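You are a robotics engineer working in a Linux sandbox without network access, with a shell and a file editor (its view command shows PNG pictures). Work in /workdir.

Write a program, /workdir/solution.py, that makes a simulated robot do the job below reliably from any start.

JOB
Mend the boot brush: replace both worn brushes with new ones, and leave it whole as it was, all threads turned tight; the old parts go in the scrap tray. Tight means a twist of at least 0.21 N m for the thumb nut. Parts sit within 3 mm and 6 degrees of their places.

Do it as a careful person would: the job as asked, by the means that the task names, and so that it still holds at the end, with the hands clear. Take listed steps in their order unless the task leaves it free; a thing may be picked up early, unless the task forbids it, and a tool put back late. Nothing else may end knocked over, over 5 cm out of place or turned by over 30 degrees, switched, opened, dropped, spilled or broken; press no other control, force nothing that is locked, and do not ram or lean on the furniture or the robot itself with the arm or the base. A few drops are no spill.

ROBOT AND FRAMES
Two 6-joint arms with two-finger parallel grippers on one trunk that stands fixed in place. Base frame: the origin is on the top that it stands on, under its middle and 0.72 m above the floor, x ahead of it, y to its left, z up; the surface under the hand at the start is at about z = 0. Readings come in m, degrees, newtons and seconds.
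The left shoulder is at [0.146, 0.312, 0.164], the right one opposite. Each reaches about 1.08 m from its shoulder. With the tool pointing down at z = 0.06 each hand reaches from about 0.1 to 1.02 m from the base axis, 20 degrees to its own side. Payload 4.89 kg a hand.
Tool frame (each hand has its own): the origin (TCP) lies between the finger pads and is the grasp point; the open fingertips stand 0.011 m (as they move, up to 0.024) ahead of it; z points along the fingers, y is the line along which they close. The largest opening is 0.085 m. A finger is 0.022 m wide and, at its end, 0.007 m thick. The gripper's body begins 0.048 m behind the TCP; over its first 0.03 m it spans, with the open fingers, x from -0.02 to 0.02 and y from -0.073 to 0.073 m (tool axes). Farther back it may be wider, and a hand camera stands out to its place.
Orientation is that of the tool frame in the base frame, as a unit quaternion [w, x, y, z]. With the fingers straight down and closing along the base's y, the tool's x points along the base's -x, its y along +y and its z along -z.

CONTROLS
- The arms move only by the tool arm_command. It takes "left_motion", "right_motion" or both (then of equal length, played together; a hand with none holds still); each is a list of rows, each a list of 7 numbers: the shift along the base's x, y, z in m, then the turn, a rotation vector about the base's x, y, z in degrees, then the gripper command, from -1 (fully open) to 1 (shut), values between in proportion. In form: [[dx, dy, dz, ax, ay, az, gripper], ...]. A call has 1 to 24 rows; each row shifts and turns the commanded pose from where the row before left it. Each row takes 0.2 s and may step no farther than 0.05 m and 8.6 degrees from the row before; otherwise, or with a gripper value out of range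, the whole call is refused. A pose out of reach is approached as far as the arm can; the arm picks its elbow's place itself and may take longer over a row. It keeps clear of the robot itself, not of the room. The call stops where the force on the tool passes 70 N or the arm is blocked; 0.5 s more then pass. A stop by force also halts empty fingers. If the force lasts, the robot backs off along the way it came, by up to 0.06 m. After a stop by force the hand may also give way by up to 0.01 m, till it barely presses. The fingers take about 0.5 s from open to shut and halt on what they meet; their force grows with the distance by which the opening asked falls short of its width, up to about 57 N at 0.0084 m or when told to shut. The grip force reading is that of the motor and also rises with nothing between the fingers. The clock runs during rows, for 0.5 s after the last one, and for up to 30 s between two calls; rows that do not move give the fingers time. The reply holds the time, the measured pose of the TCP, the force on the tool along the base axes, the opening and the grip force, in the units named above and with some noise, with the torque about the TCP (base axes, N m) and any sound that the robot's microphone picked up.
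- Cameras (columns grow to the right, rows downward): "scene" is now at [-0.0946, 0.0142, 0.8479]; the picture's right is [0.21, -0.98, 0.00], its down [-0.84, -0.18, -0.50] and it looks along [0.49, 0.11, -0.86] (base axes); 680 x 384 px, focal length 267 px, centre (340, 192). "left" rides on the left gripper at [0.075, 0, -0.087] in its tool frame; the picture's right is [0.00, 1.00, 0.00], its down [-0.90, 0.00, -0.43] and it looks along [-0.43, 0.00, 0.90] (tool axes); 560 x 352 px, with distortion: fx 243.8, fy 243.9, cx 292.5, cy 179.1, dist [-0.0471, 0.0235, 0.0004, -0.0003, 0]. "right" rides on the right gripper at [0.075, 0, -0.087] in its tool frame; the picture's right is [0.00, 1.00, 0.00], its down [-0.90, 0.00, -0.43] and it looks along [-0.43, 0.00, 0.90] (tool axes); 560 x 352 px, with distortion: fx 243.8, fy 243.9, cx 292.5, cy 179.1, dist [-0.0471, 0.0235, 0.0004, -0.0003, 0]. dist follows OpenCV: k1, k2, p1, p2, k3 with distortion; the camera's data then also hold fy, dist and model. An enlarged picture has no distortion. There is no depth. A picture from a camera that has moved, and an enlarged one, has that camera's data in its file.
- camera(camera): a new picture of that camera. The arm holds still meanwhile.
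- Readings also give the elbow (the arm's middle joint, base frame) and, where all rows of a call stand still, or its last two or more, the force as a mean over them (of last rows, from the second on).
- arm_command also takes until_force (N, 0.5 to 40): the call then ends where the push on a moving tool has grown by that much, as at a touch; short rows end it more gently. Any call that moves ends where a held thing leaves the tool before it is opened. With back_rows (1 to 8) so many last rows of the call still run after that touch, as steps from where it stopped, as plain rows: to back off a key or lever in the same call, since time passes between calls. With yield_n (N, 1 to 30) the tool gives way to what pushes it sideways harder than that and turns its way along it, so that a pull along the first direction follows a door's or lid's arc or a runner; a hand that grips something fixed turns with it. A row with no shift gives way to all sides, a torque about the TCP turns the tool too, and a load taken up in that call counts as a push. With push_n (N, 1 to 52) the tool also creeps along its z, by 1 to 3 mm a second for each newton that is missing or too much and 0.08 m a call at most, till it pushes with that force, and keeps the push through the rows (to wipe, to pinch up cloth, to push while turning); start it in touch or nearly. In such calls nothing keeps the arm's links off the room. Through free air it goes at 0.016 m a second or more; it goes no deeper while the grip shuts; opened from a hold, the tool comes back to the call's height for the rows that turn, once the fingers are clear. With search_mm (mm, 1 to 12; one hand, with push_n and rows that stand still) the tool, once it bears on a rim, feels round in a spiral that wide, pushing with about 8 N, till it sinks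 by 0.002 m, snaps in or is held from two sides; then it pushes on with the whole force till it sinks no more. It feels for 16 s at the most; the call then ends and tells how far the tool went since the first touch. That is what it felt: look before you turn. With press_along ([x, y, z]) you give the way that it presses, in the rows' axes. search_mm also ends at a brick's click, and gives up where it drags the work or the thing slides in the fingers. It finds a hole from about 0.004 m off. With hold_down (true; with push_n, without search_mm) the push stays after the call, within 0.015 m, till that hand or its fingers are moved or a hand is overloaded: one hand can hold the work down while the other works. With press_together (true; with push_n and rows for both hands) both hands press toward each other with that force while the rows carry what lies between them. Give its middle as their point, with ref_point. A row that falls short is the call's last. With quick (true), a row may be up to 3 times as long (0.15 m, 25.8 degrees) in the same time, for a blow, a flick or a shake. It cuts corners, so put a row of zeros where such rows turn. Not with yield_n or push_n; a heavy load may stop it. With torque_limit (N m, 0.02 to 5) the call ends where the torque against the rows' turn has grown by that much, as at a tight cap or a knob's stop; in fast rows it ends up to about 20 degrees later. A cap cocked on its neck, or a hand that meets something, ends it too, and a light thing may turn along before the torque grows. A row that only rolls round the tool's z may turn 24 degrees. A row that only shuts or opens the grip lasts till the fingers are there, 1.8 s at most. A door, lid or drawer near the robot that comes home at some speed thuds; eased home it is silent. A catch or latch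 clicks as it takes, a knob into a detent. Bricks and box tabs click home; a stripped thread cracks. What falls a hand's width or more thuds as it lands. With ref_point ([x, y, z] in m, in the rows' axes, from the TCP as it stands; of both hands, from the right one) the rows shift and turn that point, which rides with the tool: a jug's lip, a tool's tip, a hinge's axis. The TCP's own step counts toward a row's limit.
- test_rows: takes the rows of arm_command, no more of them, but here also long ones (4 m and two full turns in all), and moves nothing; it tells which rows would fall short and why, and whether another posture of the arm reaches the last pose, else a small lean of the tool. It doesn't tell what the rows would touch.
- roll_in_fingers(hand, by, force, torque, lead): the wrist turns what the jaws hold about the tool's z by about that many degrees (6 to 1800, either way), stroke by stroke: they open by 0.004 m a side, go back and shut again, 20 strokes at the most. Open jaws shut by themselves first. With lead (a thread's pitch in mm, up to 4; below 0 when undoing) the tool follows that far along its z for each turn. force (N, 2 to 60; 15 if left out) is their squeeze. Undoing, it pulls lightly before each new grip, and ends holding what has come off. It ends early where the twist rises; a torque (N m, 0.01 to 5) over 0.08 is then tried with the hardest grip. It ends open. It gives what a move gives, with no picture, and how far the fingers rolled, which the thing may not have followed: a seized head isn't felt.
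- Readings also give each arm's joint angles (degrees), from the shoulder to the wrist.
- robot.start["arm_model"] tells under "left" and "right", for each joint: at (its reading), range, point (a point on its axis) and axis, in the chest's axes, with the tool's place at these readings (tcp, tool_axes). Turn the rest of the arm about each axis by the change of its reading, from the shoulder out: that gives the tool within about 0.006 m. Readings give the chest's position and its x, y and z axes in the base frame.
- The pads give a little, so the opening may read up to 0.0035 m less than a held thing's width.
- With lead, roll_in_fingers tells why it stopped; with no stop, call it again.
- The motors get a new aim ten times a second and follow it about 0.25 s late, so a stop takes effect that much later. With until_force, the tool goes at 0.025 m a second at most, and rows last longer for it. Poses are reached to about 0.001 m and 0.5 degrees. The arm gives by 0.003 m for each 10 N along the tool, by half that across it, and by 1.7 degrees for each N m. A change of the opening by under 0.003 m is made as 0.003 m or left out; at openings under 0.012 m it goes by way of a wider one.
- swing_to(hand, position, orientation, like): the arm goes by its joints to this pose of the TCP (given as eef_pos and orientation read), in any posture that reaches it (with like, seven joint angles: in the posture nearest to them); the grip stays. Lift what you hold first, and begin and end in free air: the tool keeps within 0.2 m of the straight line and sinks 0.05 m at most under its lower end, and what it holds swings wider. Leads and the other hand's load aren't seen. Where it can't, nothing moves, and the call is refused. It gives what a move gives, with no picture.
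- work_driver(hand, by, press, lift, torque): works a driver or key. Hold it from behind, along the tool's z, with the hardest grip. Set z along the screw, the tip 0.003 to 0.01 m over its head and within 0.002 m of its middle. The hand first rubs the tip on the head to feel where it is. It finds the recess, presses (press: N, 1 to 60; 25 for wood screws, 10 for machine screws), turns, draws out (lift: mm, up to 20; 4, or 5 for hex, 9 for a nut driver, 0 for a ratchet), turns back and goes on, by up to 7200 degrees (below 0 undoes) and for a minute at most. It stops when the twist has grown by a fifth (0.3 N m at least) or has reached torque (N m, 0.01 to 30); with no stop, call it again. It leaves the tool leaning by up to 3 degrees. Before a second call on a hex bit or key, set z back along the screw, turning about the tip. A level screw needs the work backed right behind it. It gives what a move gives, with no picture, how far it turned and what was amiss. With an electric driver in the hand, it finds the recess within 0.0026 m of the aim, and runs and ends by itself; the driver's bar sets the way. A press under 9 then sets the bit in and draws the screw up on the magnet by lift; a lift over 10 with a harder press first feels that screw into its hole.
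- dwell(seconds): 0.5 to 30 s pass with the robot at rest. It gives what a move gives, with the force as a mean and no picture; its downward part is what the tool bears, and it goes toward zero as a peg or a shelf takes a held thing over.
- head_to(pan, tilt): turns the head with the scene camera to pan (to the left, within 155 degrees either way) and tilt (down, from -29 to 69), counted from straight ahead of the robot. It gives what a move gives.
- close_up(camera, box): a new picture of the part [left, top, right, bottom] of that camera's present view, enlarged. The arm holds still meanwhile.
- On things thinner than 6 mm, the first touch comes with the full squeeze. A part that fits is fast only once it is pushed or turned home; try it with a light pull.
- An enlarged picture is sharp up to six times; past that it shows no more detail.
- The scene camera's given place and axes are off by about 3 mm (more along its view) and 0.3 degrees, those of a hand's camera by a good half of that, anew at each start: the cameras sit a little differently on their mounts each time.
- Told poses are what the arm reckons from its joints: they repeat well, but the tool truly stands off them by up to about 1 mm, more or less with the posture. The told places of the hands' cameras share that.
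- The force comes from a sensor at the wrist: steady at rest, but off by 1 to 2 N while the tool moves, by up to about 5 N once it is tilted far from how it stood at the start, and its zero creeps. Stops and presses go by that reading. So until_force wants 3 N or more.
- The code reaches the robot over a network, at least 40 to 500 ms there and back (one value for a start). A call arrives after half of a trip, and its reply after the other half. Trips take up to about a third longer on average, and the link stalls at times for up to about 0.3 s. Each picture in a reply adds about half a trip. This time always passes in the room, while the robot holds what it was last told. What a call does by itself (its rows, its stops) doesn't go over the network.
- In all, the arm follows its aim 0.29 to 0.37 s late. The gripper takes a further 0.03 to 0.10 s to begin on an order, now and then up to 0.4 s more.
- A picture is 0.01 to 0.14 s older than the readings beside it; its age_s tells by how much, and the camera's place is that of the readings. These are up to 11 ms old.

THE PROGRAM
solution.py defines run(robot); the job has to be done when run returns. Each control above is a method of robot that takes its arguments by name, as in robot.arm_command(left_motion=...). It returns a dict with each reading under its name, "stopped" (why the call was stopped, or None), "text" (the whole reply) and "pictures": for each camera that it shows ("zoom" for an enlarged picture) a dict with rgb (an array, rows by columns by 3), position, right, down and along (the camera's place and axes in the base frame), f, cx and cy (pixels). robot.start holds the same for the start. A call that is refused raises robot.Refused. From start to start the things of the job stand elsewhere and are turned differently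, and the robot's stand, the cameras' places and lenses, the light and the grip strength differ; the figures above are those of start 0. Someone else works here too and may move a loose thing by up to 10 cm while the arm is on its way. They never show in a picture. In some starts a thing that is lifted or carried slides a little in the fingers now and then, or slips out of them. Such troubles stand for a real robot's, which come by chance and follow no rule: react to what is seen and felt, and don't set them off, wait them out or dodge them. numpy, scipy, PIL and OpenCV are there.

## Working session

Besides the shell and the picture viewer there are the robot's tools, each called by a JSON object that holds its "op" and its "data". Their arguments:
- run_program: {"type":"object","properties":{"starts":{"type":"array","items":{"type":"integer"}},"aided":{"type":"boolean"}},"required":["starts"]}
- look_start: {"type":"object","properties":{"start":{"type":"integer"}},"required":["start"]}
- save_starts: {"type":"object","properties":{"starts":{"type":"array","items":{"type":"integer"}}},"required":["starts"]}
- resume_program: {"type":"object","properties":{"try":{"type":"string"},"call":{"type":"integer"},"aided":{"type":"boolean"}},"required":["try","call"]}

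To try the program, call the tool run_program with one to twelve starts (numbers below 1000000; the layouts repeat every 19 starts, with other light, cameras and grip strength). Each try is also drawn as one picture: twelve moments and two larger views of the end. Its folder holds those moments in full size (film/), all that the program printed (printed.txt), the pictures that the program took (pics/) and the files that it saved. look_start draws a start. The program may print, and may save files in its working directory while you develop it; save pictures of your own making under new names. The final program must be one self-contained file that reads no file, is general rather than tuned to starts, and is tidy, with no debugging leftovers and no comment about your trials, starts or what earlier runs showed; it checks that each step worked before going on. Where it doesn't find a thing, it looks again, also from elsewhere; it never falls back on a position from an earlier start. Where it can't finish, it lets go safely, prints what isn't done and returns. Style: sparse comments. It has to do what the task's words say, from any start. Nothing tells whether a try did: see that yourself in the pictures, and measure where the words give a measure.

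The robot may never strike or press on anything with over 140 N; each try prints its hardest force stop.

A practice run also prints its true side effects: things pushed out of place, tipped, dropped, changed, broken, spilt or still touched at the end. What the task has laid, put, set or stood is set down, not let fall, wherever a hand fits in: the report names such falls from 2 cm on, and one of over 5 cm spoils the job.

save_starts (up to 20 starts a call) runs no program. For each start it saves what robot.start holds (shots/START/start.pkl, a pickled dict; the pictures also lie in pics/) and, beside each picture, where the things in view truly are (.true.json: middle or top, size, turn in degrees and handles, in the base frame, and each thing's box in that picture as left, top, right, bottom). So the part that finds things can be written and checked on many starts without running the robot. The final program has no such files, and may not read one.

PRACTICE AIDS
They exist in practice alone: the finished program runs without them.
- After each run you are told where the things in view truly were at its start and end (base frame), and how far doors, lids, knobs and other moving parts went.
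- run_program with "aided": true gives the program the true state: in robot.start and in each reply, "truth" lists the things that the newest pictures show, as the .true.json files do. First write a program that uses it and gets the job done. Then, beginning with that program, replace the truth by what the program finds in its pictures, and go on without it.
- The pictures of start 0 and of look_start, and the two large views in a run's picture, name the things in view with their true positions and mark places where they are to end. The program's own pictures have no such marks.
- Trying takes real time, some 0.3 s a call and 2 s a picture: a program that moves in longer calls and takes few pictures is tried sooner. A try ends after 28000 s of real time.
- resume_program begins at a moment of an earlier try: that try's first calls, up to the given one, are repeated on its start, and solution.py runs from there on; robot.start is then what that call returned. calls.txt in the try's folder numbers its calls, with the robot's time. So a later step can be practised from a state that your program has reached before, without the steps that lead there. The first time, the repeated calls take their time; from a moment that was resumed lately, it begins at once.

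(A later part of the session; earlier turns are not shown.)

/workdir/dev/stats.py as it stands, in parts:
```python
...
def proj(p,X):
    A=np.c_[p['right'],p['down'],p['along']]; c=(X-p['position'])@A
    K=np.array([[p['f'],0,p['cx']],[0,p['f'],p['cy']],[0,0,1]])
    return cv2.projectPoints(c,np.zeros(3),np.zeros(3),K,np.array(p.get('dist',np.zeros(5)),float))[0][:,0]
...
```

```bash
cd /workdir && cat > dev/part1.py <<'E'
import cv2
import numpy as np
from scipy.optimize import least_squares
from scipy.spatial.transform import Rotation

MM = 0.001
RNG = np.random.default_rng(0)


# ---------------------------------------------------------------- poses (4 x 4)

def pose(position=(0, 0, 0), roll=0.0, pitch=0.0, yaw=0.0):
    result = np.eye(4)
    result[:3, :3] = Rotation.from_euler("xyz", [roll, pitch, yaw], degrees=True).as_matrix()
    result[:3, 3] = position
    return result


def poses(steps):
    result = np.tile(np.eye(4), (len(steps), 1, 1))
    result[:, :3, :3] = Rotation.from_euler("xyz", steps[:, 3:], degrees=True).as_matrix()
    result[:, :3, 3] = steps[:, :3]
    return result


def carried(where, points):
    return np.asarray(points) @ where[:3, :3].T + where[:3, 3]


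def yaw_of(where):
    return np.degrees(np.arctan2(-where[0, 1], where[1, 1]))


inv = np.linalg.inv
norm = np.linalg.norm


# ---------------------------------------------------------------- shapes

# Hue (degrees), saturation, value and roughness of each kind of surface.
LOOKS = {
    "green": ((95, 155), (0.3, 0.7), (0.15, 1), (0, 0.5)),
    "red": ((-15, 12), (0.6, 1), (0.1, 1), (0, 1)),
    "wood": ((20, 32), (0.42, 0.7), (0.4, 1), (0, 0.5)),
    "brass": ((30, 62), (0.62, 1), (0.3, 1), (0, 1)),
    "old wood": ((20, 38), (0.28, 0.55), (0.15, 0.75), (0, 0.45)),
    "grey": ((18, 45), (0.12, 0.5), (0.08, 0.6), (0.55, 1)),
    "bed": ((10, 30), (0.3, 0.85), (0, 0.4), (0.45, 1)),
    "steel": ((-60, 300), (0, 0.33), (0.3, 1), (0, 1)),
    "mat": ((35, 220), (0, 0.27), (0.05, 0.5), (0, 0.3)),
}


def rectangle(x0, x1, y0, y1):
    return np.array([[x0, y0], [x1, y0], [x1, y1], [x0, y1]]) * MM


def polygon(radius, sides, centre=(0, 0)):
    angles = np.arange(sides) * 2 * np.pi / sides
    return (np.c_[np.cos(angles), np.sin(angles)] * radius + centre) * MM


def along(start, end, step):
    count = max(1, round(norm(end - start) / step))
    return start + np.outer((np.arange(count) + 0.5) / count, end - start)


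class Shape:
    """A part as boxes, with sample points on its edges and its faces. Sizes are given in mm."""

    def __init__(self, step):
        self.step = step * MM
        self.boxes = np.zeros((0, 2, 3))
        self.edges = np.zeros((0, 4, 3))  # point, direction, normals of the two faces
        self.faces = np.zeros((0, 2, 3))  # point, normal
        self.looks = np.zeros(0, int)

    def line(self, start, end, normal, other):
        rows = [[point, (end - start) / norm(end - start), normal, other] for point in along(start, end, self.step)]
        self.edges = np.concatenate([self.edges, rows])

    def ring(self, outline, z, up=1, wall=True):
        for a, b in zip(outline, np.roll(outline, -1, 0)):
            side = np.r_[b[1] - a[1], a[0] - b[0], 0] / norm(b - a)
            self.line(np.r_[a, z * MM], np.r_[b, z * MM], [0, 0, up], side if wall else [0, 0, up])
        return self

    def paint(self, points, normal, look):
        self.faces = np.concatenate([self.faces, [[point, normal] for point in points]])
        self.looks = np.r_[self.looks, [list(LOOKS).index(look)] * len(points)]

    def prism(self, outline, z0, z1, look=None, edges=True):
        low, high = np.r_[outline.min(0), z0 * MM], np.r_[outline.max(0), z1 * MM]
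        self.boxes = np.concatenate([self.boxes, [[(low + high) / 2, (high - low) / 2]]])
        sides = [np.r_[b[1] - a[1], a[0] - b[0], 0] / norm(b - a) for a, b in zip(outline, np.roll(outline, -1, 0))]
        if edges:
            self.ring(outline, z1).ring(outline, z0, -1)
            for k in range(4 * (len(outline) == 4)):
                self.line(np.r_[outline[k], z0 * MM], np.r_[outline[k], z1 * MM], sides[k - 1], sides[k])
        if look:
            step = 2.5 * self.step
            if len(outline) == 4:
                flat = [[x, y] for x, in along(low[:1], high[:1], step) for y, in along(low[1:2], high[1:2], step)]
            else:
                flat = outline.mean(0) * 0.35 + outline * 0.65
            self.paint([[x, y, z1 * MM] for x, y in flat], [0, 0, 1], look)
            self.paint([[x, y, z0 * MM] for x, y in flat], [0, 0, -1], look)
            for a, b, side in zip(outline, np.roll(outline, -1, 0), sides):
                self.paint([[x, y, (z0 + z1) / 2 * MM] for x, y in along(a, b, step)], side, look)
        return self

    def hole(self, centre, radius, z, points=16):
        outline = polygon(radius, points, centre)
        return self.ring(outline, z, 1, False).ring(outline, -z, -1, False)

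    def add(self, other, where):
        turn, shift = where[:3, :3].T, where[:3, 3]
        edges, faces = other.edges @ turn, other.faces @ turn
        edges[:, 0] += shift
        faces[:, 0] += shift
        boxes = np.stack([other.boxes[:, 0] @ turn + shift, other.boxes[:, 1] @ abs(turn)], 1)
        self.boxes, self.edges = np.concatenate([self.boxes, boxes]), np.concatenate([self.edges, edges])
        self.faces, self.looks = np.concatenate([self.faces, faces]), np.r_[self.looks, other.looks]
        return self

    def distance(self, points):
        """From points in the shape's own axes to its nearest box; below 0 inside."""
        gap = abs(points[..., None, :] - self.boxes[:, 0]) - self.boxes[:, 1]
        return (norm(np.maximum(gap, 0), axis=-1) + np.minimum(gap.max(-1), 0)).min(-1)

    def hides(self, points, eye):
        """Whether one of the boxes lies between each point and the eye."""
        ray = (eye - points)[:, None] + 1e-9
        half = self.boxes[:, 1] - 0.5 * MM
        t0, t1 = ((self.boxes[:, 0] + sign * half - points[:, None]) / ray for sign in (-1, 1))
        enter, leave = np.minimum(t0, t1).max(-1), np.maximum(t0, t1).min(-1)
        return ((enter < leave) & (leave > 0) & (enter < 1)).any(-1)

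    def exposed(self):
        """Leaves out the samples where two of the boxes join."""
        point, _, one, other = self.edges.transpose(1, 0, 2)
        outside = [self.distance(point + (a * one + b * other) * MM) > 0 for a, b in ((1, -0.3), (-0.3, 1))]
        self.edges = self.edges[outside[0] & outside[1]]
        keep = self.distance(self.faces[:, 0] + self.faces[:, 1] * 2 * MM) > 0
        self.faces, self.looks = self.faces[keep], self.looks[keep]
        return self


# The sizes of the product's parts.
STUDS = np.array([[-58, -96], [58, -96], [58, 96], [-58, 96]])
WALL_TOP, STUD_TOP = 48, 107


def nut_shape():
    shape = Shape(2).prism(polygon(15, 12), -7.2, 7.2, "brass")
    shape.boxes[0, 1, 2] = 8 * MM
    shape.ring(polygon(14.2, 12), 8, 1, False).ring(polygon(14.2, 12), -8, -1, False)
    return shape.hole((0, 0), 5, 8, 24)


def brush_shape(wood, bristles):
    shape = Shape(5).prism(rectangle(-85, 85, -28, 0), -17, 17, wood)
    shape.prism(rectangle(-80, 80, 0, 28), -14, 14, bristles, edges=False)
    return shape.hole((-58, -14), 5, 17).hole((58, -14), 5, 17)


def clamp_shape():
    shape = Shape(7).prism(rectangle(85, 99, -110, 110), -6, 6, "green")
    for y in (-96, 96):
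        shape.prism(rectangle(-85, 85, y - 14, y + 14), -6, 6, "green").hole((-58, y), 5, 6, 12).hole((58, y), 5, 6, 12)
    return shape.exposed()


def stud_shape():
    shape = Shape(1).ring(polygon(3, 24), 0, 1, False).ring(polygon(4, 24), -1, 1, False)
    return shape.prism(polygon(2.8, 8), STUD_TOP * -1 + WALL_TOP, -1, edges=False)


def frame_shape():
    shape = Shape(8).prism(rectangle(-100, 100, -118, 118), 0, 10)
    shape.prism(rectangle(-85, 85, -62, 62), 10, 40, "bed", edges=False)
    for y in (-96, 96):
        shape.prism(rectangle(-85, 85, y - 14, y + 14), 10, WALL_TOP, "green")
    for stud in STUDS:
        shape.prism(polygon(4, 8, stud), WALL_TOP, STUD_TOP, edges=False).ring(polygon(3.5, 8, stud), STUD_TOP)
    return shape


def tray_shape():
    shape = Shape(8).prism(rectangle(-115, 115, -90, 90), 0, 4, "steel", edges=False)
    for wall in ((-115, -112, -90, 90), (112, 115, -90, 90), (-115, 115, -90, -87), (-115, 115, 87, 90)):
        shape.prism(rectangle(*wall), 4, 26, edges=False)
    return shape.ring(rectangle(-115, 115, -90, 90), 26, 1, False)


NUT, CLAMP, STUD, FRAME, TRAY = nut_shape(), clamp_shape(), stud_shape(), frame_shape(), tray_shape()
NEW_BRUSH, WORN_BRUSH = brush_shape("wood", "red"), brush_shape("old wood", "grey")


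# ---------------------------------------------------------------- pictures

BINS = 8
SPREADS = (4.0, 1.5)


def sample(image, spots):
    spots = spots.astype(np.float32)
    return cv2.remap(image, spots[..., 0], spots[..., 1], cv2.INTER_LINEAR, borderMode=cv2.BORDER_REPLICATE)


class View:
    """A picture without distortion, the camera's pose, and maps of its edges and surfaces."""

    def __init__(self, picture, mount, blockers=()):
        self.told = pose(picture["position"])
        self.told[:3, :3] = Rotation.from_matrix(np.c_[picture["right"], picture["down"], picture["along"]]).as_matrix()
        self.pose = self.told @ mount
        self.f, self.centre = picture["f"], np.array([picture["cx"], picture["cy"]])
        rgb = np.ascontiguousarray(picture["rgb"], np.uint8)
        if picture.get("dist") is not None:
            lens = np.array([[self.f, 0, self.centre[0]], [0, picture.get("fy", self.f), self.centre[1]], [0, 0, 1]])
            ideal = np.array([[self.f, 0, self.centre[0]], [0, self.f, self.centre[1]], [0, 0, 1]])
            rgb = cv2.undistort(rgb, lens, np.array(picture["dist"], float), None, ideal)
        self.rgb = rgb
        self.size = np.array(rgb.shape[1::-1])
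        self.free = np.zeros(rgb.shape[:2], np.uint8)
        self.free[3:-3, 3:-3] = 1
        for points in blockers:
            spots, depth = self.project(points)
            if (depth > 0.01).sum() > 2:
                cv2.fillConvexPoly(self.free, cv2.convexHull(spots[depth > 0.01].astype(np.int32)), 0)
        self.tone = cv2.GaussianBlur(np.log(rgb.astype(np.float32) + 25), (0, 0), 0.8)
        self.make_maps()

    def make_maps(self):
        gx, gy = (cv2.Sobel(self.tone, cv2.CV_32F, *order, scale=1 / 8) for order in ((1, 0), (0, 1)))
        xx, xy, yy = (gx * gx).mean(2), (gx * gy).mean(2), (gy * gy).mean(2)
        strength = np.tanh(np.sqrt(xx + yy) / 0.05)
        angle = np.arctan2(2 * xy, xx - yy) / 2
        layers = [strength * np.cos(angle - k * np.pi / BINS) ** 16 for k in range(BINS)]
        self.edge_maps = []
        for spread in SPREADS:
            kernel = cv2.getStructuringElement(cv2.MORPH_ELLIPSE, (2 * int(spread * 0.7) + 1,) * 2)
            wide = [cv2.GaussianBlur(cv2.dilate(layer.astype(np.float32), kernel), (0, 0), spread * 0.6) for layer in layers]
            self.edge_maps.append(np.stack([layer - 0.7 * cv2.blur(layer, (31, 31)) for layer in wide]))
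        hsv = cv2.cvtColor(cv2.GaussianBlur(self.rgb.astype(np.float32) / 255, (0, 0), 1.2), cv2.COLOR_RGB2HSV)
        traits = ((hsv[..., 0] + 60) % 360 - 60, hsv[..., 1], hsv[..., 2], cv2.medianBlur(strength.astype(np.float32), 5))
        self.look_maps = np.stack([
            np.prod([np.clip(1 - np.maximum(low - trait, trait - high) / soft, 0, 1)
                     for trait, (low, high), soft in zip(traits, ranges, (7, 0.1, 0.12, 0.3))], 0)
            for ranges in LOOKS.values()])

    def project(self, points):
        local = carried(inv(self.pose), points)
        return self.f * local[..., :2] / np.maximum(local[..., 2:], 1e-3) + self.centre, local[..., 2]

    def pixels(self, local):
        """Whole pixels of points in the camera's axes, and whether these are in free view."""
        depth = np.maximum(local[:, 2], 1e-3)
        u = np.clip(self.f * local[:, 0] / depth + self.centre[0] + 0.5, 0, self.size[0] - 1).astype(np.int32)
        v = np.clip(self.f * local[:, 1] / depth + self.centre[1] + 0.5, 0, self.size[1] - 1).astype(np.int32)
        return u, v, self.free[v, u] > 0

    def agreement(self, edges, faces, looks, trials, level):
        """For each trial pose, the evidence of the edges and of the faces and how many samples of each show."""
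        local = (inv(self.pose) @ trials).astype(np.float32)
        turn, shift = local[:, :3, :3], local[:, :3, 3:]
        eye = -(turn * shift).sum(1)
        edges, faces = edges.astype(np.float32), faces.astype(np.float32)

        def facing(points, normals):
            return eye @ normals.T > (points * normals).sum(1)

        at, way = turn @ edges[:, 0].T + shift, turn @ edges[:, 1].T
        u, v, seen = self.pixels(at)
        seen &= facing(edges[:, 0], edges[:, 2]) | facing(edges[:, 0], edges[:, 3])
        angle = np.arctan2(way[:, 1] * at[:, 2] - at[:, 1] * way[:, 2], way[:, 0] * at[:, 2] - at[:, 0] * way[:, 2])
        bins = np.rint(angle * (BINS / np.pi) + BINS / 2).astype(np.int32) % BINS
        result = [(self.edge_maps[level][bins, v, u] * seen).sum(1), seen.sum(1)]
        u, v, seen = self.pixels(turn @ faces[:, 0].T + shift)
        seen &= facing(faces[:, 0], faces[:, 1])
        return np.array(result + [(self.look_maps[looks, v, u] * seen).sum(1), seen.sum(1)])

    def match_edges(self, shape, where, reach):
        """Pairs the shape's visible edge samples with the picture's edges up to reach pixels away."""
        eye = carried(inv(where), self.pose[:3, 3])
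        point, way, one, other = shape.edges.transpose(1, 0, 2)
        sight = (eye - point) / norm(eye - point, axis=1)[:, None]
        u, v, seen = self.pixels(carried(inv(self.pose) @ where, point)[:, :, None])
        seen = seen[:, 0] & (np.maximum((sight * one).sum(1), (sight * other).sum(1)) > 0.1) & ~shape.hides(point, eye)
        point, way = point[seen], way[seen]
        if not len(point):
            return point, np.zeros((0, 2)), np.zeros((0, 2)), np.zeros(0)
        spot = self.project(carried(where, point))[0]
        tangent = self.project(carried(where, point + 1e-4 * way))[0] - spot
        tangent /= norm(tangent, axis=1)[:, None] + 1e-12
        normal = tangent[:, ::-1] * [1, -1]
        offsets = np.arange(-reach - 1, reach + 1.01, 0.5)
        line = spot[:, None] + offsets[:, None] * normal[:, None]
        profile = sum(sample(self.tone, line + side * tangent[:, None]) for side in (-1, 0, 1)) / 3
        slope = norm(profile[:, 2:] - profile[:, :-2], axis=2) / np.sqrt(3)
        before, middle, after = slope[:, :-2], slope[:, 1:-1], slope[:, 2:]
        offsets = offsets[2:-2]
        peaks = np.tanh(middle / 0.06) * (middle >= before) * (middle > after) * (middle > 0.008)
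        best = (peaks * np.exp(-(offsets / reach) ** 2)).argmax(1)
        pick = np.arange(len(best)), best
        fine = 0.25 * (before[pick] - after[pick]) / np.minimum(before[pick] - 2 * middle[pick] + after[pick], -1e-9)
        found = spot + (offsets[best] + np.clip(fine, -0.25, 0.25))[:, None] * normal
        return point, found, normal, np.sqrt(peaks[pick])


class Fit:
    """The pose of a shape that best explains some views, within limits (mm, degrees) about a guess."""

    def __init__(self, shape, views, guess, limits, pivot=None, seeds=1500):
        self.shape, self.views = shape, views
        self.pivot = pose(guess[:3, 3]) if pivot is None else pivot
        self.base = inv(self.pivot) @ guess
        self.limits = np.array(limits, float) * [MM, MM, MM, 1, 1, 1]
        step = self.refine(self.search(seeds))
        self.pose = self.place(step[None])[0]
        self.judge()

    def place(self, steps):
        return self.pivot @ poses(steps) @ self.base

    def score(self, steps, level, budget):
        shape, trials = self.shape, self.place(steps)
        edges, faces = (slice(None, None, max(1, len(points) // budget)) for points in (shape.edges, shape.faces))
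        edges, looks, faces = shape.edges[edges], shape.looks[faces], shape.faces[faces]
        sums = np.concatenate([sum(view.agreement(edges, faces, looks, trials[k:k + 2000], level) for view in self.views)
                               for k in range(0, len(trials), 2000)], 1)
        return (2 * (sums[0] - 0.1 * sums[1]) / len(edges) + (sums[2] - 0.4 * sums[3]) / max(1, len(faces))) / len(self.views)

    def search(self, seeds):
        steps = np.r_[np.zeros((1, 6)), RNG.uniform(-1, 1, (seeds, 6)) * self.limits]
        pixel = min(view.project(self.pivot[:3, 3])[1] / view.f for view in self.views)
        size = norm(self.shape.edges[:, 0], axis=1).max()
        unit = np.minimum(np.r_[[abs(pixel)] * 3, [np.degrees(abs(pixel) / size)] * 3] * [1, 1, 2, 3, 3, 1], self.limits / 6)
        scores = self.score(steps, 0, 70)
        for keep, jump, level in ((150, 5, 0), (100, 4, 0), (60, 3, 0), (40, 2, 0), (25, 1.5, 1), (15, 1, 1), (8, 0.6, 1)):
            parents = steps[np.argsort(-scores)[:keep]]
            broods = parents[:, None] + RNG.normal(size=(keep, 1500 // keep, 6)) * unit * jump * RNG.random((keep, 1500 // keep, 1))
            broods[:, 0] = parents
            broods = np.clip(broods, -1.3 * self.limits, 1.3 * self.limits)
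            scores = self.score(broods.reshape(-1, 6), level, 150).reshape(keep, -1)
            steps, scores = broods[np.arange(keep), scores.argmax(1)], scores.max(1)
        return steps[scores.argmax()]

    def misses(self, pairs, step):
        where = self.place(step[None])[0]
        return np.concatenate([((view.project(carried(where, point))[0] - found) * normal).sum(1)
                               for view, (point, found, normal, _) in zip(self.views, pairs)])

    def refine(self, step):
        scale = np.maximum(self.limits, 1e-9)
        nudge = np.array([1e-5] * 3 + [1e-2] * 3)
        for reach in (4, 3, 2.5, 2, 2, 1.5):
            pairs = [view.match_edges(self.shape, self.place(step[None])[0], reach) for view in self.views]
            strength = np.concatenate([pair[3] for pair in pairs])
            for _ in range(2):
                miss = self.misses(pairs, step)
                slopes = np.stack([(self.misses(pairs, step + d) - miss) / d.sum() for d in np.diag(nudge)], 1) * scale
                weight = strength / (1 + (miss / (0.3 * reach)) ** 2)
                normal = slopes.T * weight @ slopes + 9 * np.eye(6)
                step = step - scale * np.linalg.solve(normal, slopes.T @ (weight * miss) + 9 * step / scale)
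        self.matched = (abs(self.misses(pairs, step)) < 1) * (strength > 0.4)
        return step

    def judge(self):
        shape = self.shape
        sums = sum(view.agreement(shape.edges, shape.faces, shape.looks, self.pose[None], 1) for view in self.views)[:, 0]
        self.shown = len(self.matched) / len(shape.edges) / len(self.views)
        self.edge = self.matched.mean() if len(self.matched) else 0.0
        self.look = sums[2] / max(sums[3], 1) if len(shape.faces) else 1.0
        self.value = 2 * (sums[0] - 0.1 * sums[1]) / len(shape.edges) + (sums[2] - 0.4 * sums[3]) / max(1, len(shape.faces))
        self.value /= len(self.views)
E
cat > dev/tv.py <<'E'
import sys,pickle,glob,time; sys.path.insert(0,'/workdir/dev')
from part1 import *
np.set_printoptions(precision=2,suppress=True,linewidth=200)
CAM=pose([0.075,0,-0.087]); CAM[:3,:3]=Rotation.from_matrix(np.array([[0,1,0],[-0.9026,0,-0.4305],[-0.4305,0,0.9026]]).T).as_matrix()
def tip(w): return np.interp(w,[0,0.014,0.03,0.045,0.06,0.085],[0.0246,0.0246,0.0238,0.0218,0.019,0.011])
def hand(w):
    t=tip(w); out=[]
    for s in(-1,1):
        out.append(np.array([[x,s*y,z] for x in(-.012,.012) for y,z in((w/2-.001,t+.001),(w/2+.010,t+.001),(w/2+.025,t-.04),(w/2-.001,t-.04))]))
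        out.append(np.array([[x,s*y,z] for x in(-.02,.02) for y,z in((w/2-.003,t-.036),(w/2+.03,t-.036),(.08,-.07),(.012,-.07))]))
    out.append(np.array([[x,y,z] for x in(-.02,.02) for y in(-.075,.075) for z in(-.048,-.08)]))
    return out
def load(f,w=0.085,mount=np.eye(4)):
    d=pickle.load(open(f,'rb')); t=d[1]; t=t['things'] if isinstance(t,dict) else t
    p=d[0]; told=pose(p['position']); told[:3,:3]=Rotation.from_matrix(np.c_[p['right'],p['down'],p['along']]).as_matrix()
    tool=told@mount@inv(CAM)
    v=View(p,mount,[carried(tool,h) for h in hand(w)]); v.tool=tool; v.name=f
    return v,t
def draw(v,items,sc=1,mask=True):
    im=v.rgb[:,:,::-1].copy()
    if mask: im[v.free==0]=im[v.free==0]*0.6+np.array([80,0,0])
    im=cv2.resize(im,None,fx=sc,fy=sc,interpolation=cv2.INTER_CUBIC)
    for sh,T in items:
        pt,found,n,st=v.match_edges(sh,T,1.5)
        if not len(pt): continue
        sp=v.project(carried(T,pt))[0]
        for s,f,q in zip(sp,found,st):
            ok=q>0.4 and norm(s-f)<1
            cv2.circle(im,tuple((((s+0.5)*sc-0.5)*16).astype(int)),14,(255,255,0) if ok else (255,0,255),-1,cv2.LINE_AA,4)
    cv2.putText(im,v.name[5:-4],(3,12),0,0.4,(255,255,255),1)
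    return im
def mont(ims,cols,out):
    H=max(i.shape[0] for i in ims);W=max(i.shape[1] for i in ims); rows=(len(ims)+cols-1)//cols
    M=np.zeros((rows*H,cols*W,3),np.uint8)
    for k,i in enumerate(ims): M[k//cols*H:k//cols*H+i.shape[0],k%cols*W:k%cols*W+i.shape[1]]=i
    cv2.imwrite(out,M)
def desc(F):
    e=Rotation.from_matrix(F.pose[:3,:3]).as_euler('xyz',degrees=True)
    return f'{F.pose[:3,3]*1000} {e} val {F.value:.2f} edge {F.edge:.2f} look {F.look:.2f} shown {F.shown:.2f}'
def tr(t,name): return [x for x in t if x['name']==name]
E
cat > dev/t1.py <<'E'
from tv import *
ims=[]
for s in (5,14):
  for n,w in (('n0',.0425),('cal0',.0425),('cal120',.0425),('cal-120',.0425),('held1',.0285),('mat0',.045),('stud0',.0285),('stud1',.0285),('stud2',.0285)):
    t0=time.time(); v,t=load(f'runs/009_start{s}/{n}.pkl',w); t1=time.time()
    if n.startswith('stud'): sh=STUD; F=Fit(sh,[v],pose([.312,.306,.116]),[5,5,0,0,0,0])
    else:
        sh=NUT; c=min((x['centre'] for x in tr(t,'thumb nut')),key=lambda c:norm(np.array(c)-v.tool[:3,3]-[-.03*(n in('n0','mat0')),0,-.02]))
        F=Fit(sh,[v],pose(c),[5,5,4,0,0,15]); print(c,end=' ')
    print(s,n,desc(F),f'{t1-t0:.2f} {time.time()-t1:.2f}')
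    ims.append(draw(v,[(sh,F.pose)]))
mont(ims[:9],3,'pics/a.png')
E
python3 dev/t1.py
```

```text
[0.312, 0.306, 0.111] 5 n0 [310.81 302.69 110.9 ] [0.   0.   0.29] val 0.56 edge 0.96 look 1.00 shown 0.33 0.17 0.11
[0.312, 0.306, 0.111] 5 cal0 [310.78 302.89 111.07] [0.   0.   0.43] val 0.71 edge 0.95 look 0.67 shown 0.34 0.14 0.11
[0.312, 0.306, 0.111] 5 cal120 [313.1  304.48 110.92] [0.   0.   0.05] val 0.71 edge 0.87 look 0.68 shown 0.35 0.12 0.11
[0.312, 0.306, 0.111] 5 cal-120 [310.61 305.96 111.21] [0.   0.   0.35] val 0.43 edge 0.93 look 0.15 shown 0.35 0.13 0.11
[0.388, 0.305, 0.143] 5 held1 [386.54 302.73 142.71] [ 0.    0.   -0.96] val 0.52 edge 0.83 look 0.89 shown 0.25 0.12 0.12
[0.36, 0.0, 0.017] 5 mat0 [359.33  -3.6   17.18] [ 0.    0.   -1.65] val 0.67 edge 0.96 look 0.98 shown 0.33 0.11 0.11
5 stud0 [310.79 302.78 116.  ] [ 0.  0. -0.] val 0.70 edge 0.98 look 1.00 shown 1.00 0.11 0.04
5 stud1 [310.86 302.77 116.  ] [-0.  0. -0.] val 0.52 edge 0.56 look 1.00 shown 1.00 0.12 0.04
5 stud2 [311.01 302.57 116.  ] [-0.  0. -0.] val 0.59 edge 0.65 look 1.00 shown 1.00 0.12 0.04
[0.312, 0.306, 0.111] 14 n0 [312.53 303.36 106.59] [0.   0.   0.06] val 0.58 edge 0.96 look 1.00 shown 0.33 0.12 0.11
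[0.312, 0.306, 0.111] 14 cal0 [312.44 303.36 107.35] [0.   0.   0.04] val 0.70 edge 0.91 look 0.70 shown 0.34 0.12 0.11
[0.312, 0.306, 0.111] 14 cal120 [312.51 306.35 107.09] [ 0.    0.   -0.29] val 0.72 edge 0.86 look 0.70 shown 0.35 0.12 0.11
[0.312, 0.306, 0.111] 14 cal-120 [309.79 305.03 107.24] [0.   0.   0.11] val 0.42 edge 0.94 look 0.09 shown 0.35 0.12 0.11
[0.388, 0.306, 0.143] 14 held1 [388.58 302.84 139.24] [ 0.    0.   -0.19] val 0.47 edge 0.84 look 0.82 shown 0.26 0.12 0.11
[0.36, 0.0, 0.017] 14 mat0 [360.45  -2.47  12.87] [0.   0.   0.08] val 0.60 edge 0.95 look 1.00 shown 0.33 0.12 0.11
14 stud0 [312.81 303.17 116.  ] [0. 0. 0.] val 0.64 edge 0.77 look 1.00 shown 1.00 0.12 0.04
14 stud1 [311.1 303.3 116. ] [-0.  0.  0.] val 0.46 edge 0.56 look 1.00 shown 1.00 0.12 0.04
14 stud2 [312.65 304.62 116.  ] [0. 0. 0.] val 0.60 edge 0.42 look 1.00 shown 1.00 0.13 0.04
```

View /workdir/pics/a.png

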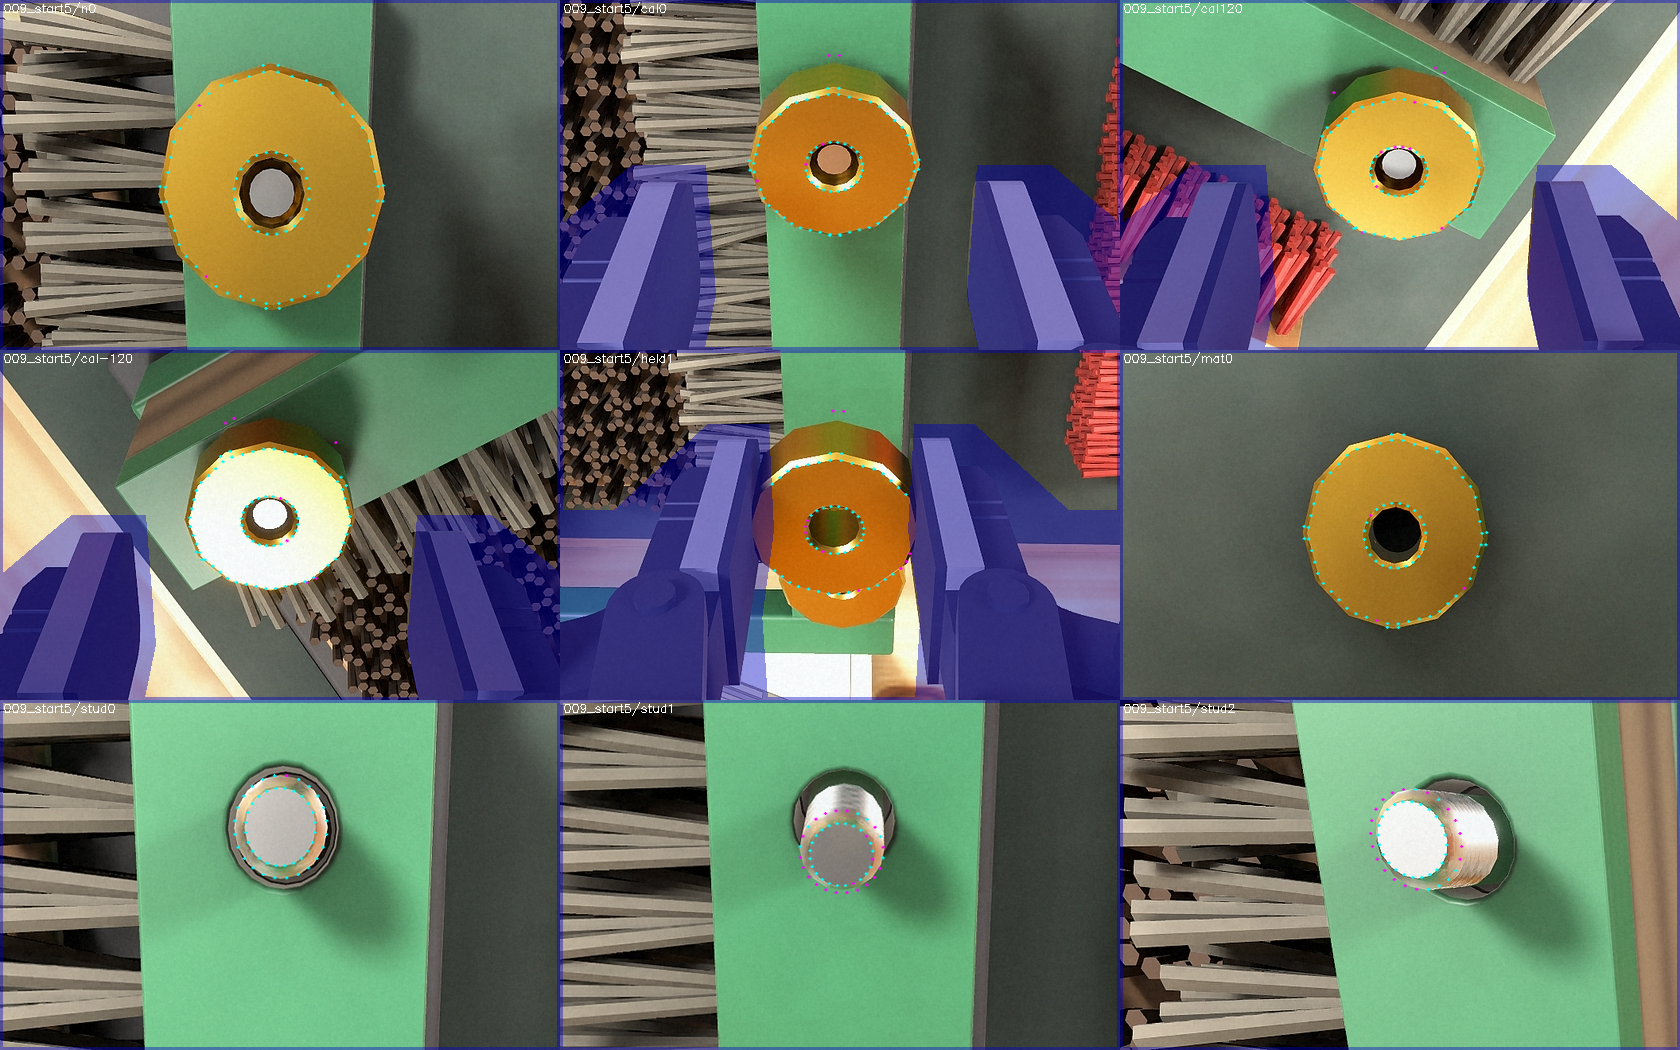

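```bash
cd /workdir && python3 - <<'E'
import re
s=open('dev/part1.py').read()
s=s.replace("""> 0.1) & ~shape.hides(point, eye)
""","""> 0.1)
        if len(shape.boxes) > 1:
            seen &= ~shape.hides(point, eye)
""")
s+='''

def calibrate(views, fits, height):
    """The camera's true pose against its told one, from views of one nut whose height is about known."""
    seen = [carried(inv(view.pose), fit.pose[:3, 3]) for view, fit in zip(views, fits)]

    def misses(values):
        mount = poses(values[None, :6] * [MM, MM, MM, 1, 1, 1])[0]
        result = [values[:6] / [2, 2, 3, 0.25, 0.25, 0.25], [(values[8] - height / MM) / 0.5]]
        for view, point in zip(views, seen):
            miss = (carried(inv(view.told @ mount), values[6:] * MM) - point) / MM
            depth = miss @ point / norm(point)
            result += [(miss - depth * point / norm(point)) / 0.1, [depth / 0.5]]
        return np.concatenate(result)

    best = least_squares(misses, np.r_[np.zeros(6), fits[0].pose[:3, 3] / MM], loss="soft_l1")
    return poses(best.x[None, :6] * [MM, MM, MM, 1, 1, 1])[0], best
'''
open('dev/part1.py','w').write(s)
E
cat > dev/t2.py <<'E'
from tv import *
ims=[]; M={}
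def tool_off(F,v): return carried(inv(v.tool),F.pose[:3,3])*1000
for s in (5,9,13,14):
    V=[];FF=[]
    for n in ('n0','cal0','cal120','cal-120'):
        v,t=load(f'runs/009_start{s}/{n}.pkl',.0425); F=Fit(NUT,[v],pose([.312,.306,.111]),[6,6,8,0,0,15]); V.append(v);FF.append(F); print(s,n,desc(F))
        if s==5 and n in('cal0','cal-120'): ims.append(draw(v,[(NUT,F.pose)]))
    m,b=calibrate(V,FF,0.111); print(b.x,'\n',b.fun); M[s]=m
    for n in ('n0','cal0','cal120','cal-120','held0','held1','mat0'):
        v,t=load(f'runs/009_start{s}/{n}.pkl',.028 if 'held' in n else .0425,m)
        c=min((x['centre'] for x in tr(t,'thumb nut')),key=lambda c:norm(np.array(c)-v.tool[:3,3]-[-.03*(n in('n0','mat0')),0,-.02]))
        F=Fit(NUT,[v],pose(c),[4,4,4,0,8*('held' in n),15]); print('  ',n,c,desc(F))
        if s==5 and n=='held1': ims.append(draw(v,[(NUT,F.pose)]))
    for n in('stud0','stud1','stud2'):
        v,t=load(f'runs/009_start{s}/{n}.pkl',.028,m); F=Fit(STUD,[v],pose([.312,.306,.116]),[5,5,0,0,0,0]); print('  ',n,desc(F))
        if s==14: ims.append(draw(v,[(STUD,F.pose)]))
        if n!='stud0':
            R=[]
            for z in np.arange(-1,-4.1,-.5):
                sh=Shape(1).ring(polygon(4,24),z,1,False); pt,fo,no,st=v.match_edges(sh,F.pose,2); mi=((v.project(carried(F.pose,pt))[0]-fo)*no).sum(1); R.append((st*(abs(mi)<1)).mean())
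            print('     ',np.array(R))
pickle.dump(M,open('dev/mounts.pkl','wb'))
mont(ims,3,'pics/a.png')
E
python3 dev/t2.py
```

```text
5 n0 [310.81 302.69 110.9 ] [0.   0.   0.29] val 0.56 edge 0.97 look 1.00 shown 0.50
5 cal0 [310.79 302.89 110.97] [0.   0.   0.35] val 0.71 edge 0.82 look 0.67 shown 0.57
5 cal120 [313.12 304.46 110.89] [0.   0.   0.12] val 0.71 edge 0.85 look 0.68 shown 0.57
5 cal-120 [310.59 305.93 111.12] [0.  0.  0.3] val 0.44 edge 0.89 look 0.15 shown 0.57
[  1.6    0.57   0.23  -0.04  -0.03   0.14 311.5  304.38 110.99] 
 [ 0.8   0.29  0.08 -0.18 -0.11  0.57 -0.03  0.2  -0.22 -0.09 -0.1  -0.11 -0.43  0.02  0.12 -0.62  0.27 -0.02  0.01  0.54  0.37 -0.01  0.56]
   n0 [0.312, 0.306, 0.111] [311.52 304.36 110.94] [0.   0.   0.14] val 0.56 edge 0.97 look 1.00 shown 0.50
   cal0 [0.312, 0.306, 0.111] [311.49 304.39 111.07] [0.   0.   0.21] val 0.71 edge 0.82 look 0.67 shown 0.57
   cal120 [0.312, 0.306, 0.111] [311.47 304.32 110.99] [ 0.    0.   -0.04] val 0.71 edge 0.85 look 0.68 shown 0.57
   cal-120 [0.312, 0.306, 0.111] [311.54 304.58 111.25] [0.   0.   0.15] val 0.43 edge 0.89 look 0.15 shown 0.57
   held0 [0.312, 0.306, 0.143] [312.64 304.62 142.17] [-0.   -0.34  4.03] val 0.58 edge 0.81 look 0.97 shown 0.42
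   held1 [0.388, 0.305, 0.143] [387.64 304.22 142.24] [ 0.   -0.42 -0.64] val 0.52 edge 0.77 look 0.90 shown 0.42
   mat0 [0.36, 0.0, 0.017] [360.04  -1.95  17.25] [ 0.    0.   -1.81] val 0.67 edge 0.97 look 0.98 shown 0.50
   stud0 [311.51 304.47 116.  ] [ 0.  0. -0.] val 0.70 edge 0.98 look 1.00 shown 1.00
   stud1 [311.58 304.37 116.  ] [-0.  0. -0.] val 0.51 edge 0.56 look 1.00 shown 1.00
      [0.26 0.39 0.59 0.51 0.28 0.26 0.35]
   stud2 [311.62 304.27 116.  ] [-0.  0. -0.] val 0.59 edge 0.62 look 1.00 shown 1.00
      [0.21 0.27 0.5  0.55 0.4  0.4  0.47]
9 n0 [312.6  304.64 112.65] [ 0.    0.   -0.04] val 0.58 edge 0.97 look 1.00 shown 0.50
9 cal0 [312.05 304.31 113.3 ] [0.   0.   0.03] val 0.73 edge 0.84 look 0.72 shown 0.57
9 cal120 [316.01 304.94 112.88] [0.   0.   0.01] val 0.73 edge 0.85 look 0.71 shown 0.57
9 cal-120 [313.89 307.9  113.37] [ 0.    0.   -0.06] val 0.45 edge 0.90 look 0.12 shown 0.57
[  0.88   0.52   2.26  -0.05   0.15  -0.17 314.07 305.65 111.03] 
 [ 0.44  0.26  0.75 -0.19  0.6  -0.7   0.06 -0.22 -0.63 -0.28 -0.39  0.27  1.55 -0.08  1.35  0.18 -0.17  0.01  0.19 -0.19 -0.17  0.01  1.31]
   n0 [0.312, 0.306, 0.111] [314.14 305.66 110.85] [0.  0.  0.2] val 0.58 edge 0.97 look 1.00 shown 0.50
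   cal0 [0.312, 0.306, 0.111] [313.58 305.62 111.6 ] [0.   0.   0.25] val 0.73 edge 0.85 look 0.72 shown 0.57
   cal120 [0.312, 0.306, 0.111] [314.12 305.61 111.15] [0.   0.   0.16] val 0.73 edge 0.86 look 0.71 shown 0.57
   cal-120 [0.312, 0.306, 0.111] [314.24 305.91 111.62] [0.   0.   0.14] val 0.45 edge 0.90 look 0.12 shown 0.57
   held0 [0.312, 0.306, 0.143] [313.92 305.75 143.29] [0.   0.22 6.78] val 0.53 edge 0.75 look 0.80 shown 0.40
   held1 [0.387, 0.306, 0.143] [388.7  305.55 143.81] [ 0.   -0.31  3.8 ] val 0.44 edge 0.74 look 0.71 shown 0.40
   mat0 [0.36, 0.001, 0.017] [362.46   0.31  17.19] [0.   0.   3.78] val 0.63 edge 0.97 look 1.00 shown 0.50
   stud0 [314.26 305.38 116.  ] [-0.  0. -0.] val 0.71 edge 0.96 look 1.00 shown 1.00
   stud1 [314.23 305.58 116.  ] [-0.  0. -0.] val 0.55 edge 0.65 look 1.00 shown 1.00
      [0.38 0.38 0.61 0.52 0.14 0.26 0.29]
   stud2 [314.35 305.46 116.  ] [-0.  0. -0.] val 0.64 edge 0.69 look 1.00 shown 1.00
      [0.25 0.21 0.49 0.52 0.34 0.33 0.38]
13 n0 [315.23 306.58 107.91] [ 0.    0.   -0.26] val 0.56 edge 0.98 look 1.00 shown 0.50
13 cal0 [314.76 306.33 107.79] [ 0.    0.   -0.05] val 0.71 edge 0.83 look 0.75 shown 0.57
13 cal120 [311.62 307.07 107.52] [ 0.    0.   -0.21] val 0.71 edge 0.79 look 0.71 shown 0.57
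13 cal-120 [312.79 304.23 107.76] [ 0.    0.   -0.05] val 0.44 edge 0.88 look 0.15 shown 0.57
[ -0.69  -0.89  -3.99  -0.26   0.04  -0.14 313.1  305.85 110.94] 
 [-0.35 -0.45 -1.33 -1.02  0.16 -0.55 -0.11 -0.18 -1.76 -0.73  0.4   0.79  0.34 -0.02  0.94 -1.35 -0.12  0.02  0.34  0.37  1.07 -0.06  1.  ]
   n0 [0.312, 0.306, 0.111] [313.25 305.87 111.16] [ 0.    0.   -0.12] val 0.56 edge 0.98 look 1.00 shown 0.50
   cal0 [0.312, 0.306, 0.111] [312.76 305.77 111.41] [0.   0.   0.16] val 0.71 edge 0.85 look 0.75 shown 0.57
   cal120 [0.312, 0.306, 0.111] [313.05 305.65 111.17] [ 0.   0.  -0.1] val 0.71 edge 0.80 look 0.71 shown 0.57
   cal-120 [0.312, 0.306, 0.111] [313.27 306.21 111.36] [0.  0.  0.1] val 0.43 edge 0.91 look 0.15 shown 0.57
   held0 [0.313, 0.305, 0.143] [313.49 305.42 143.17] [ 0.    1.63 -6.81] val 0.52 edge 0.83 look 0.78 shown 0.43
   held1 [0.388, 0.306, 0.143] [388.79 305.13 142.95] [-0.    1.54 17.06] val 0.45 edge 0.74 look 0.66 shown 0.43
   mat0 [0.361, 0.0, 0.017] [362.18  -0.39  17.37] [  0.     0.   -11.45] val 0.75 edge 0.97 look 0.98 shown 0.50
   stud0 [313.37 305.25 116.  ] [-0.  0. -0.] val 0.64 edge 0.98 look 1.00 shown 1.00
   stud1 [313.66 305.53 116.  ] [-0.  0. -0.] val 0.51 edge 0.62 look 1.00 shown 1.00
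      [0.35 0.4  0.58 0.43 0.07 0.3  0.3 ]
   stud2 [313.67 305.42 116.  ] [-0.  0. -0.] val 0.64 edge 0.67 look 1.00 shown 1.00
      [0.28 0.38 0.51 0.57 0.46 0.42 0.44]
14 n0 [312.55 303.38 106.5 ] [0.   0.   0.04] val 0.58 edge 0.98 look 1.00 shown 0.50
14 cal0 [312.5  303.36 107.16] [0.   0.   0.33] val 0.71 edge 0.83 look 0.70 shown 0.57
14 cal120 [312.42 306.53 106.61] [ 0.    0.   -0.14] val 0.72 edge 0.86 look 0.70 shown 0.57
14 cal-120 [309.71 304.9  106.94] [0.   0.   0.11] val 0.42 edge 0.89 look 0.09 shown 0.57
[  1.41   1.    -4.08   0.05   0.05  -0.01 311.59 304.9  110.92] 
 [ 0.7   0.5  -1.36  0.18  0.22 -0.04 -0.17 -0.02  0.06  0.03 -0.61 -0.26 -0.91  0.04  0.57 -0.29  0.74 -0.04 -0.5   0.69 -0.01  0.01  0.15]
   n0 [0.312, 0.306, 0.111] [311.6  304.89 110.6 ] [0.   0.   0.06] val 0.58 edge 0.98 look 1.00 shown 0.50
   cal0 [0.312, 0.306, 0.111] [314.94 304.95 106.29] [ 0.    0.   -0.36] val 0.71 edge 0.50 look 0.86 shown 0.57
   cal120 [0.312, 0.306, 0.111] [311.52 304.97 110.59] [ 0.   0.  -0.1] val 0.72 edge 0.85 look 0.70 shown 0.57
   cal-120 [0.312, 0.306, 0.111] [311.52 304.93 110.92] [0.   0.   0.11] val 0.43 edge 0.88 look 0.09 shown 0.57
   held0 [0.313, 0.306, 0.144] [313.17 304.55 142.24] [0.   1.21 4.75] val 0.54 edge 0.72 look 0.83 shown 0.44
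   held1 [0.388, 0.306, 0.143] [388.41 304.48 142.17] [ 0.    0.47 -0.04] val 0.52 edge 0.65 look 0.82 shown 0.43
   mat0 [0.36, 0.0, 0.017] [359.58  -0.95  16.87] [0.   0.   0.04] val 0.60 edge 0.97 look 1.00 shown 0.50
   stud0 [311.9  304.75 116.  ] [ 0.  0. -0.] val 0.71 edge 0.98 look 1.00 shown 1.00
   stud1 [311.62 304.71 116.  ] [-0.  0. -0.] val 0.58 edge 0.62 look 1.00 shown 1.00
      [0.33 0.47 0.69 0.57 0.18 0.29 0.26]
   stud2 [311.75 304.85 116.  ] [-0.  0. -0.] val 0.67 edge 0.62 look 1.00 shown 1.00
      [0.17 0.26 0.47 0.66 0.38 0.23 0.27]
```

View /workdir/pics/a.png

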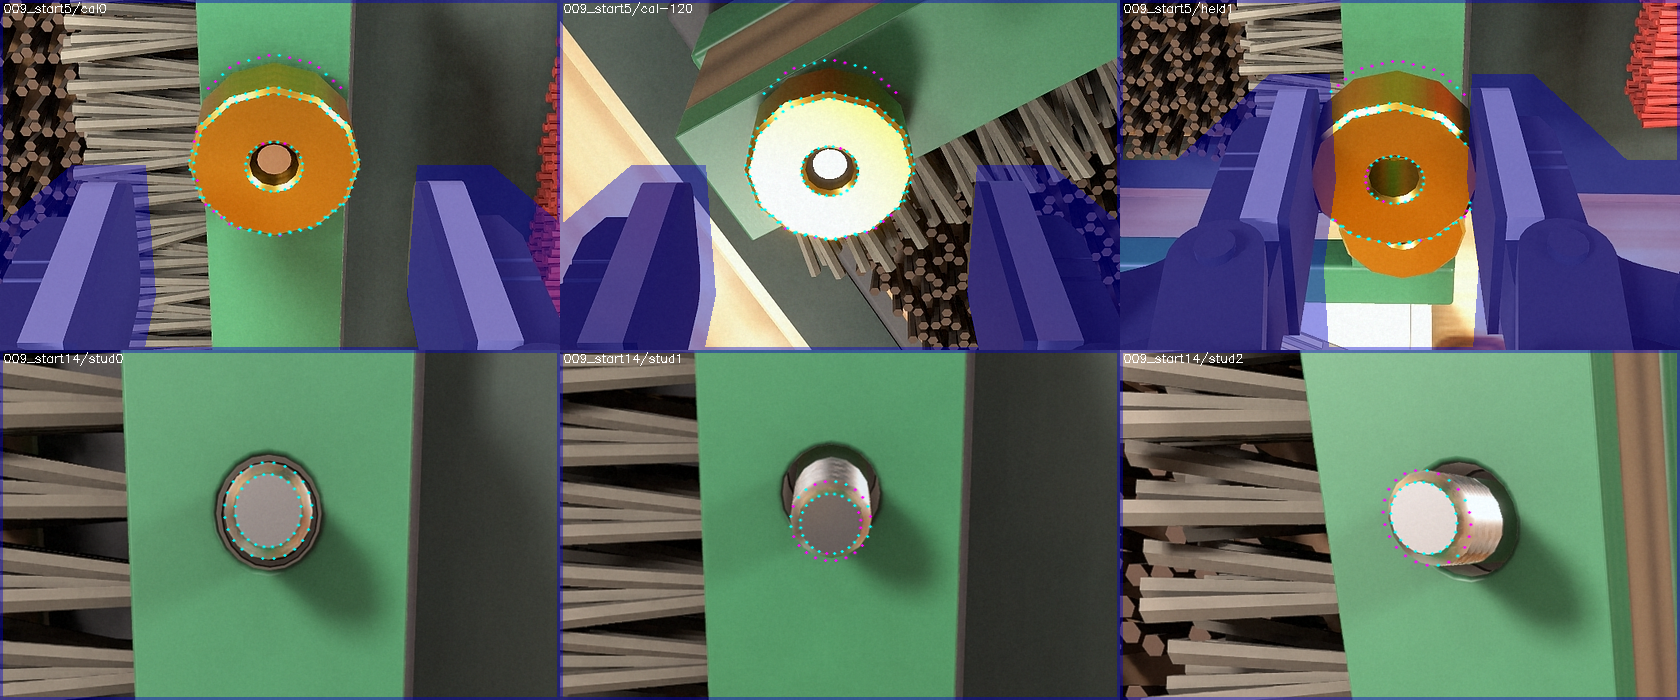

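```bash
cd /workdir && cat > dev/t3.py <<'E'
from tv import *
M=pickle.load(open('dev/mounts.pkl','rb'))
zs=np.arange(-7,-1,.25); R=[]
for s in (5,9,13):
    for n in ('cal0','cal120','cal-120'):
        v,t=load(f'runs/009_start{s}/{n}.pkl',.0425,M[s]); F=Fit(NUT,[v],pose([.313,.305,.111]),[3,3,1,0,0,15]); r=[]
        for z in zs:
            sh=Shape(2).ring(polygon(15,12),z,-1); pt,fo,no,st=v.match_edges(sh,F.pose,2); mi=((v.project(carried(F.pose,pt))[0]-fo)*no).sum(1); r.append((st*np.exp(-mi**2*2)).mean())
        R.append(r)
print(np.c_[zs,np.mean(R,0)].T)
ims=[]
for f,b in (('006_start0/clampE',(350,160,510,230)),('006_start0/clampF',(0,100,160,250)),('006_start0/clampD',(380,150,540,220)),('008_start12/b1',(90,0,190,100))):
    im=cv2.imread(f'runs/{f}.png')[b[1]:b[3],b[0]:b[2]]; ims.append(cv2.resize(im,None,fx=4,fy=4,interpolation=cv2.INTER_CUBIC))
mont(ims,2,'pics/a.png')
E
python3 dev/t3.py; ls runs/002_start1/pics runs/003_start0 | head -60
```

```text
[[-7.   -6.75 -6.5  -6.25 -6.   -5.75 -5.5  -5.25 -5.   -4.75 -4.5  -4.25 -4.   -3.75 -3.5  -3.25 -3.   -2.75 -2.5  -2.25 -2.   -1.75 -1.5  -1.25]
 [ 0.18  0.13  0.15  0.2   0.24  0.22  0.17  0.15  0.15  0.17  0.14  0.13  0.1   0.17  0.46  0.83  0.75  0.35  0.11  0.03  0.01  0.02  0.05  0.08]]
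runs/002_start1/pics:
000_left.json
000_left.png
000_right.json
000_right.png
000_scene.json
000_scene.png

runs/003_start0:
brush.pkl
brush.png
calls.txt
film
film.png
l0.pkl
l0.png
l1.pkl
l1.png
l1z.pkl
l1z.png
l2.pkl
l2.png
leaf.pkl
leaf.png
pics
printed.txt
r0.pkl
r0.png
r0z.pkl
r0z.png
r1.pkl
r1.png
r1z.pkl
r1z.png
s0.pkl
s0.png
solution.py
```

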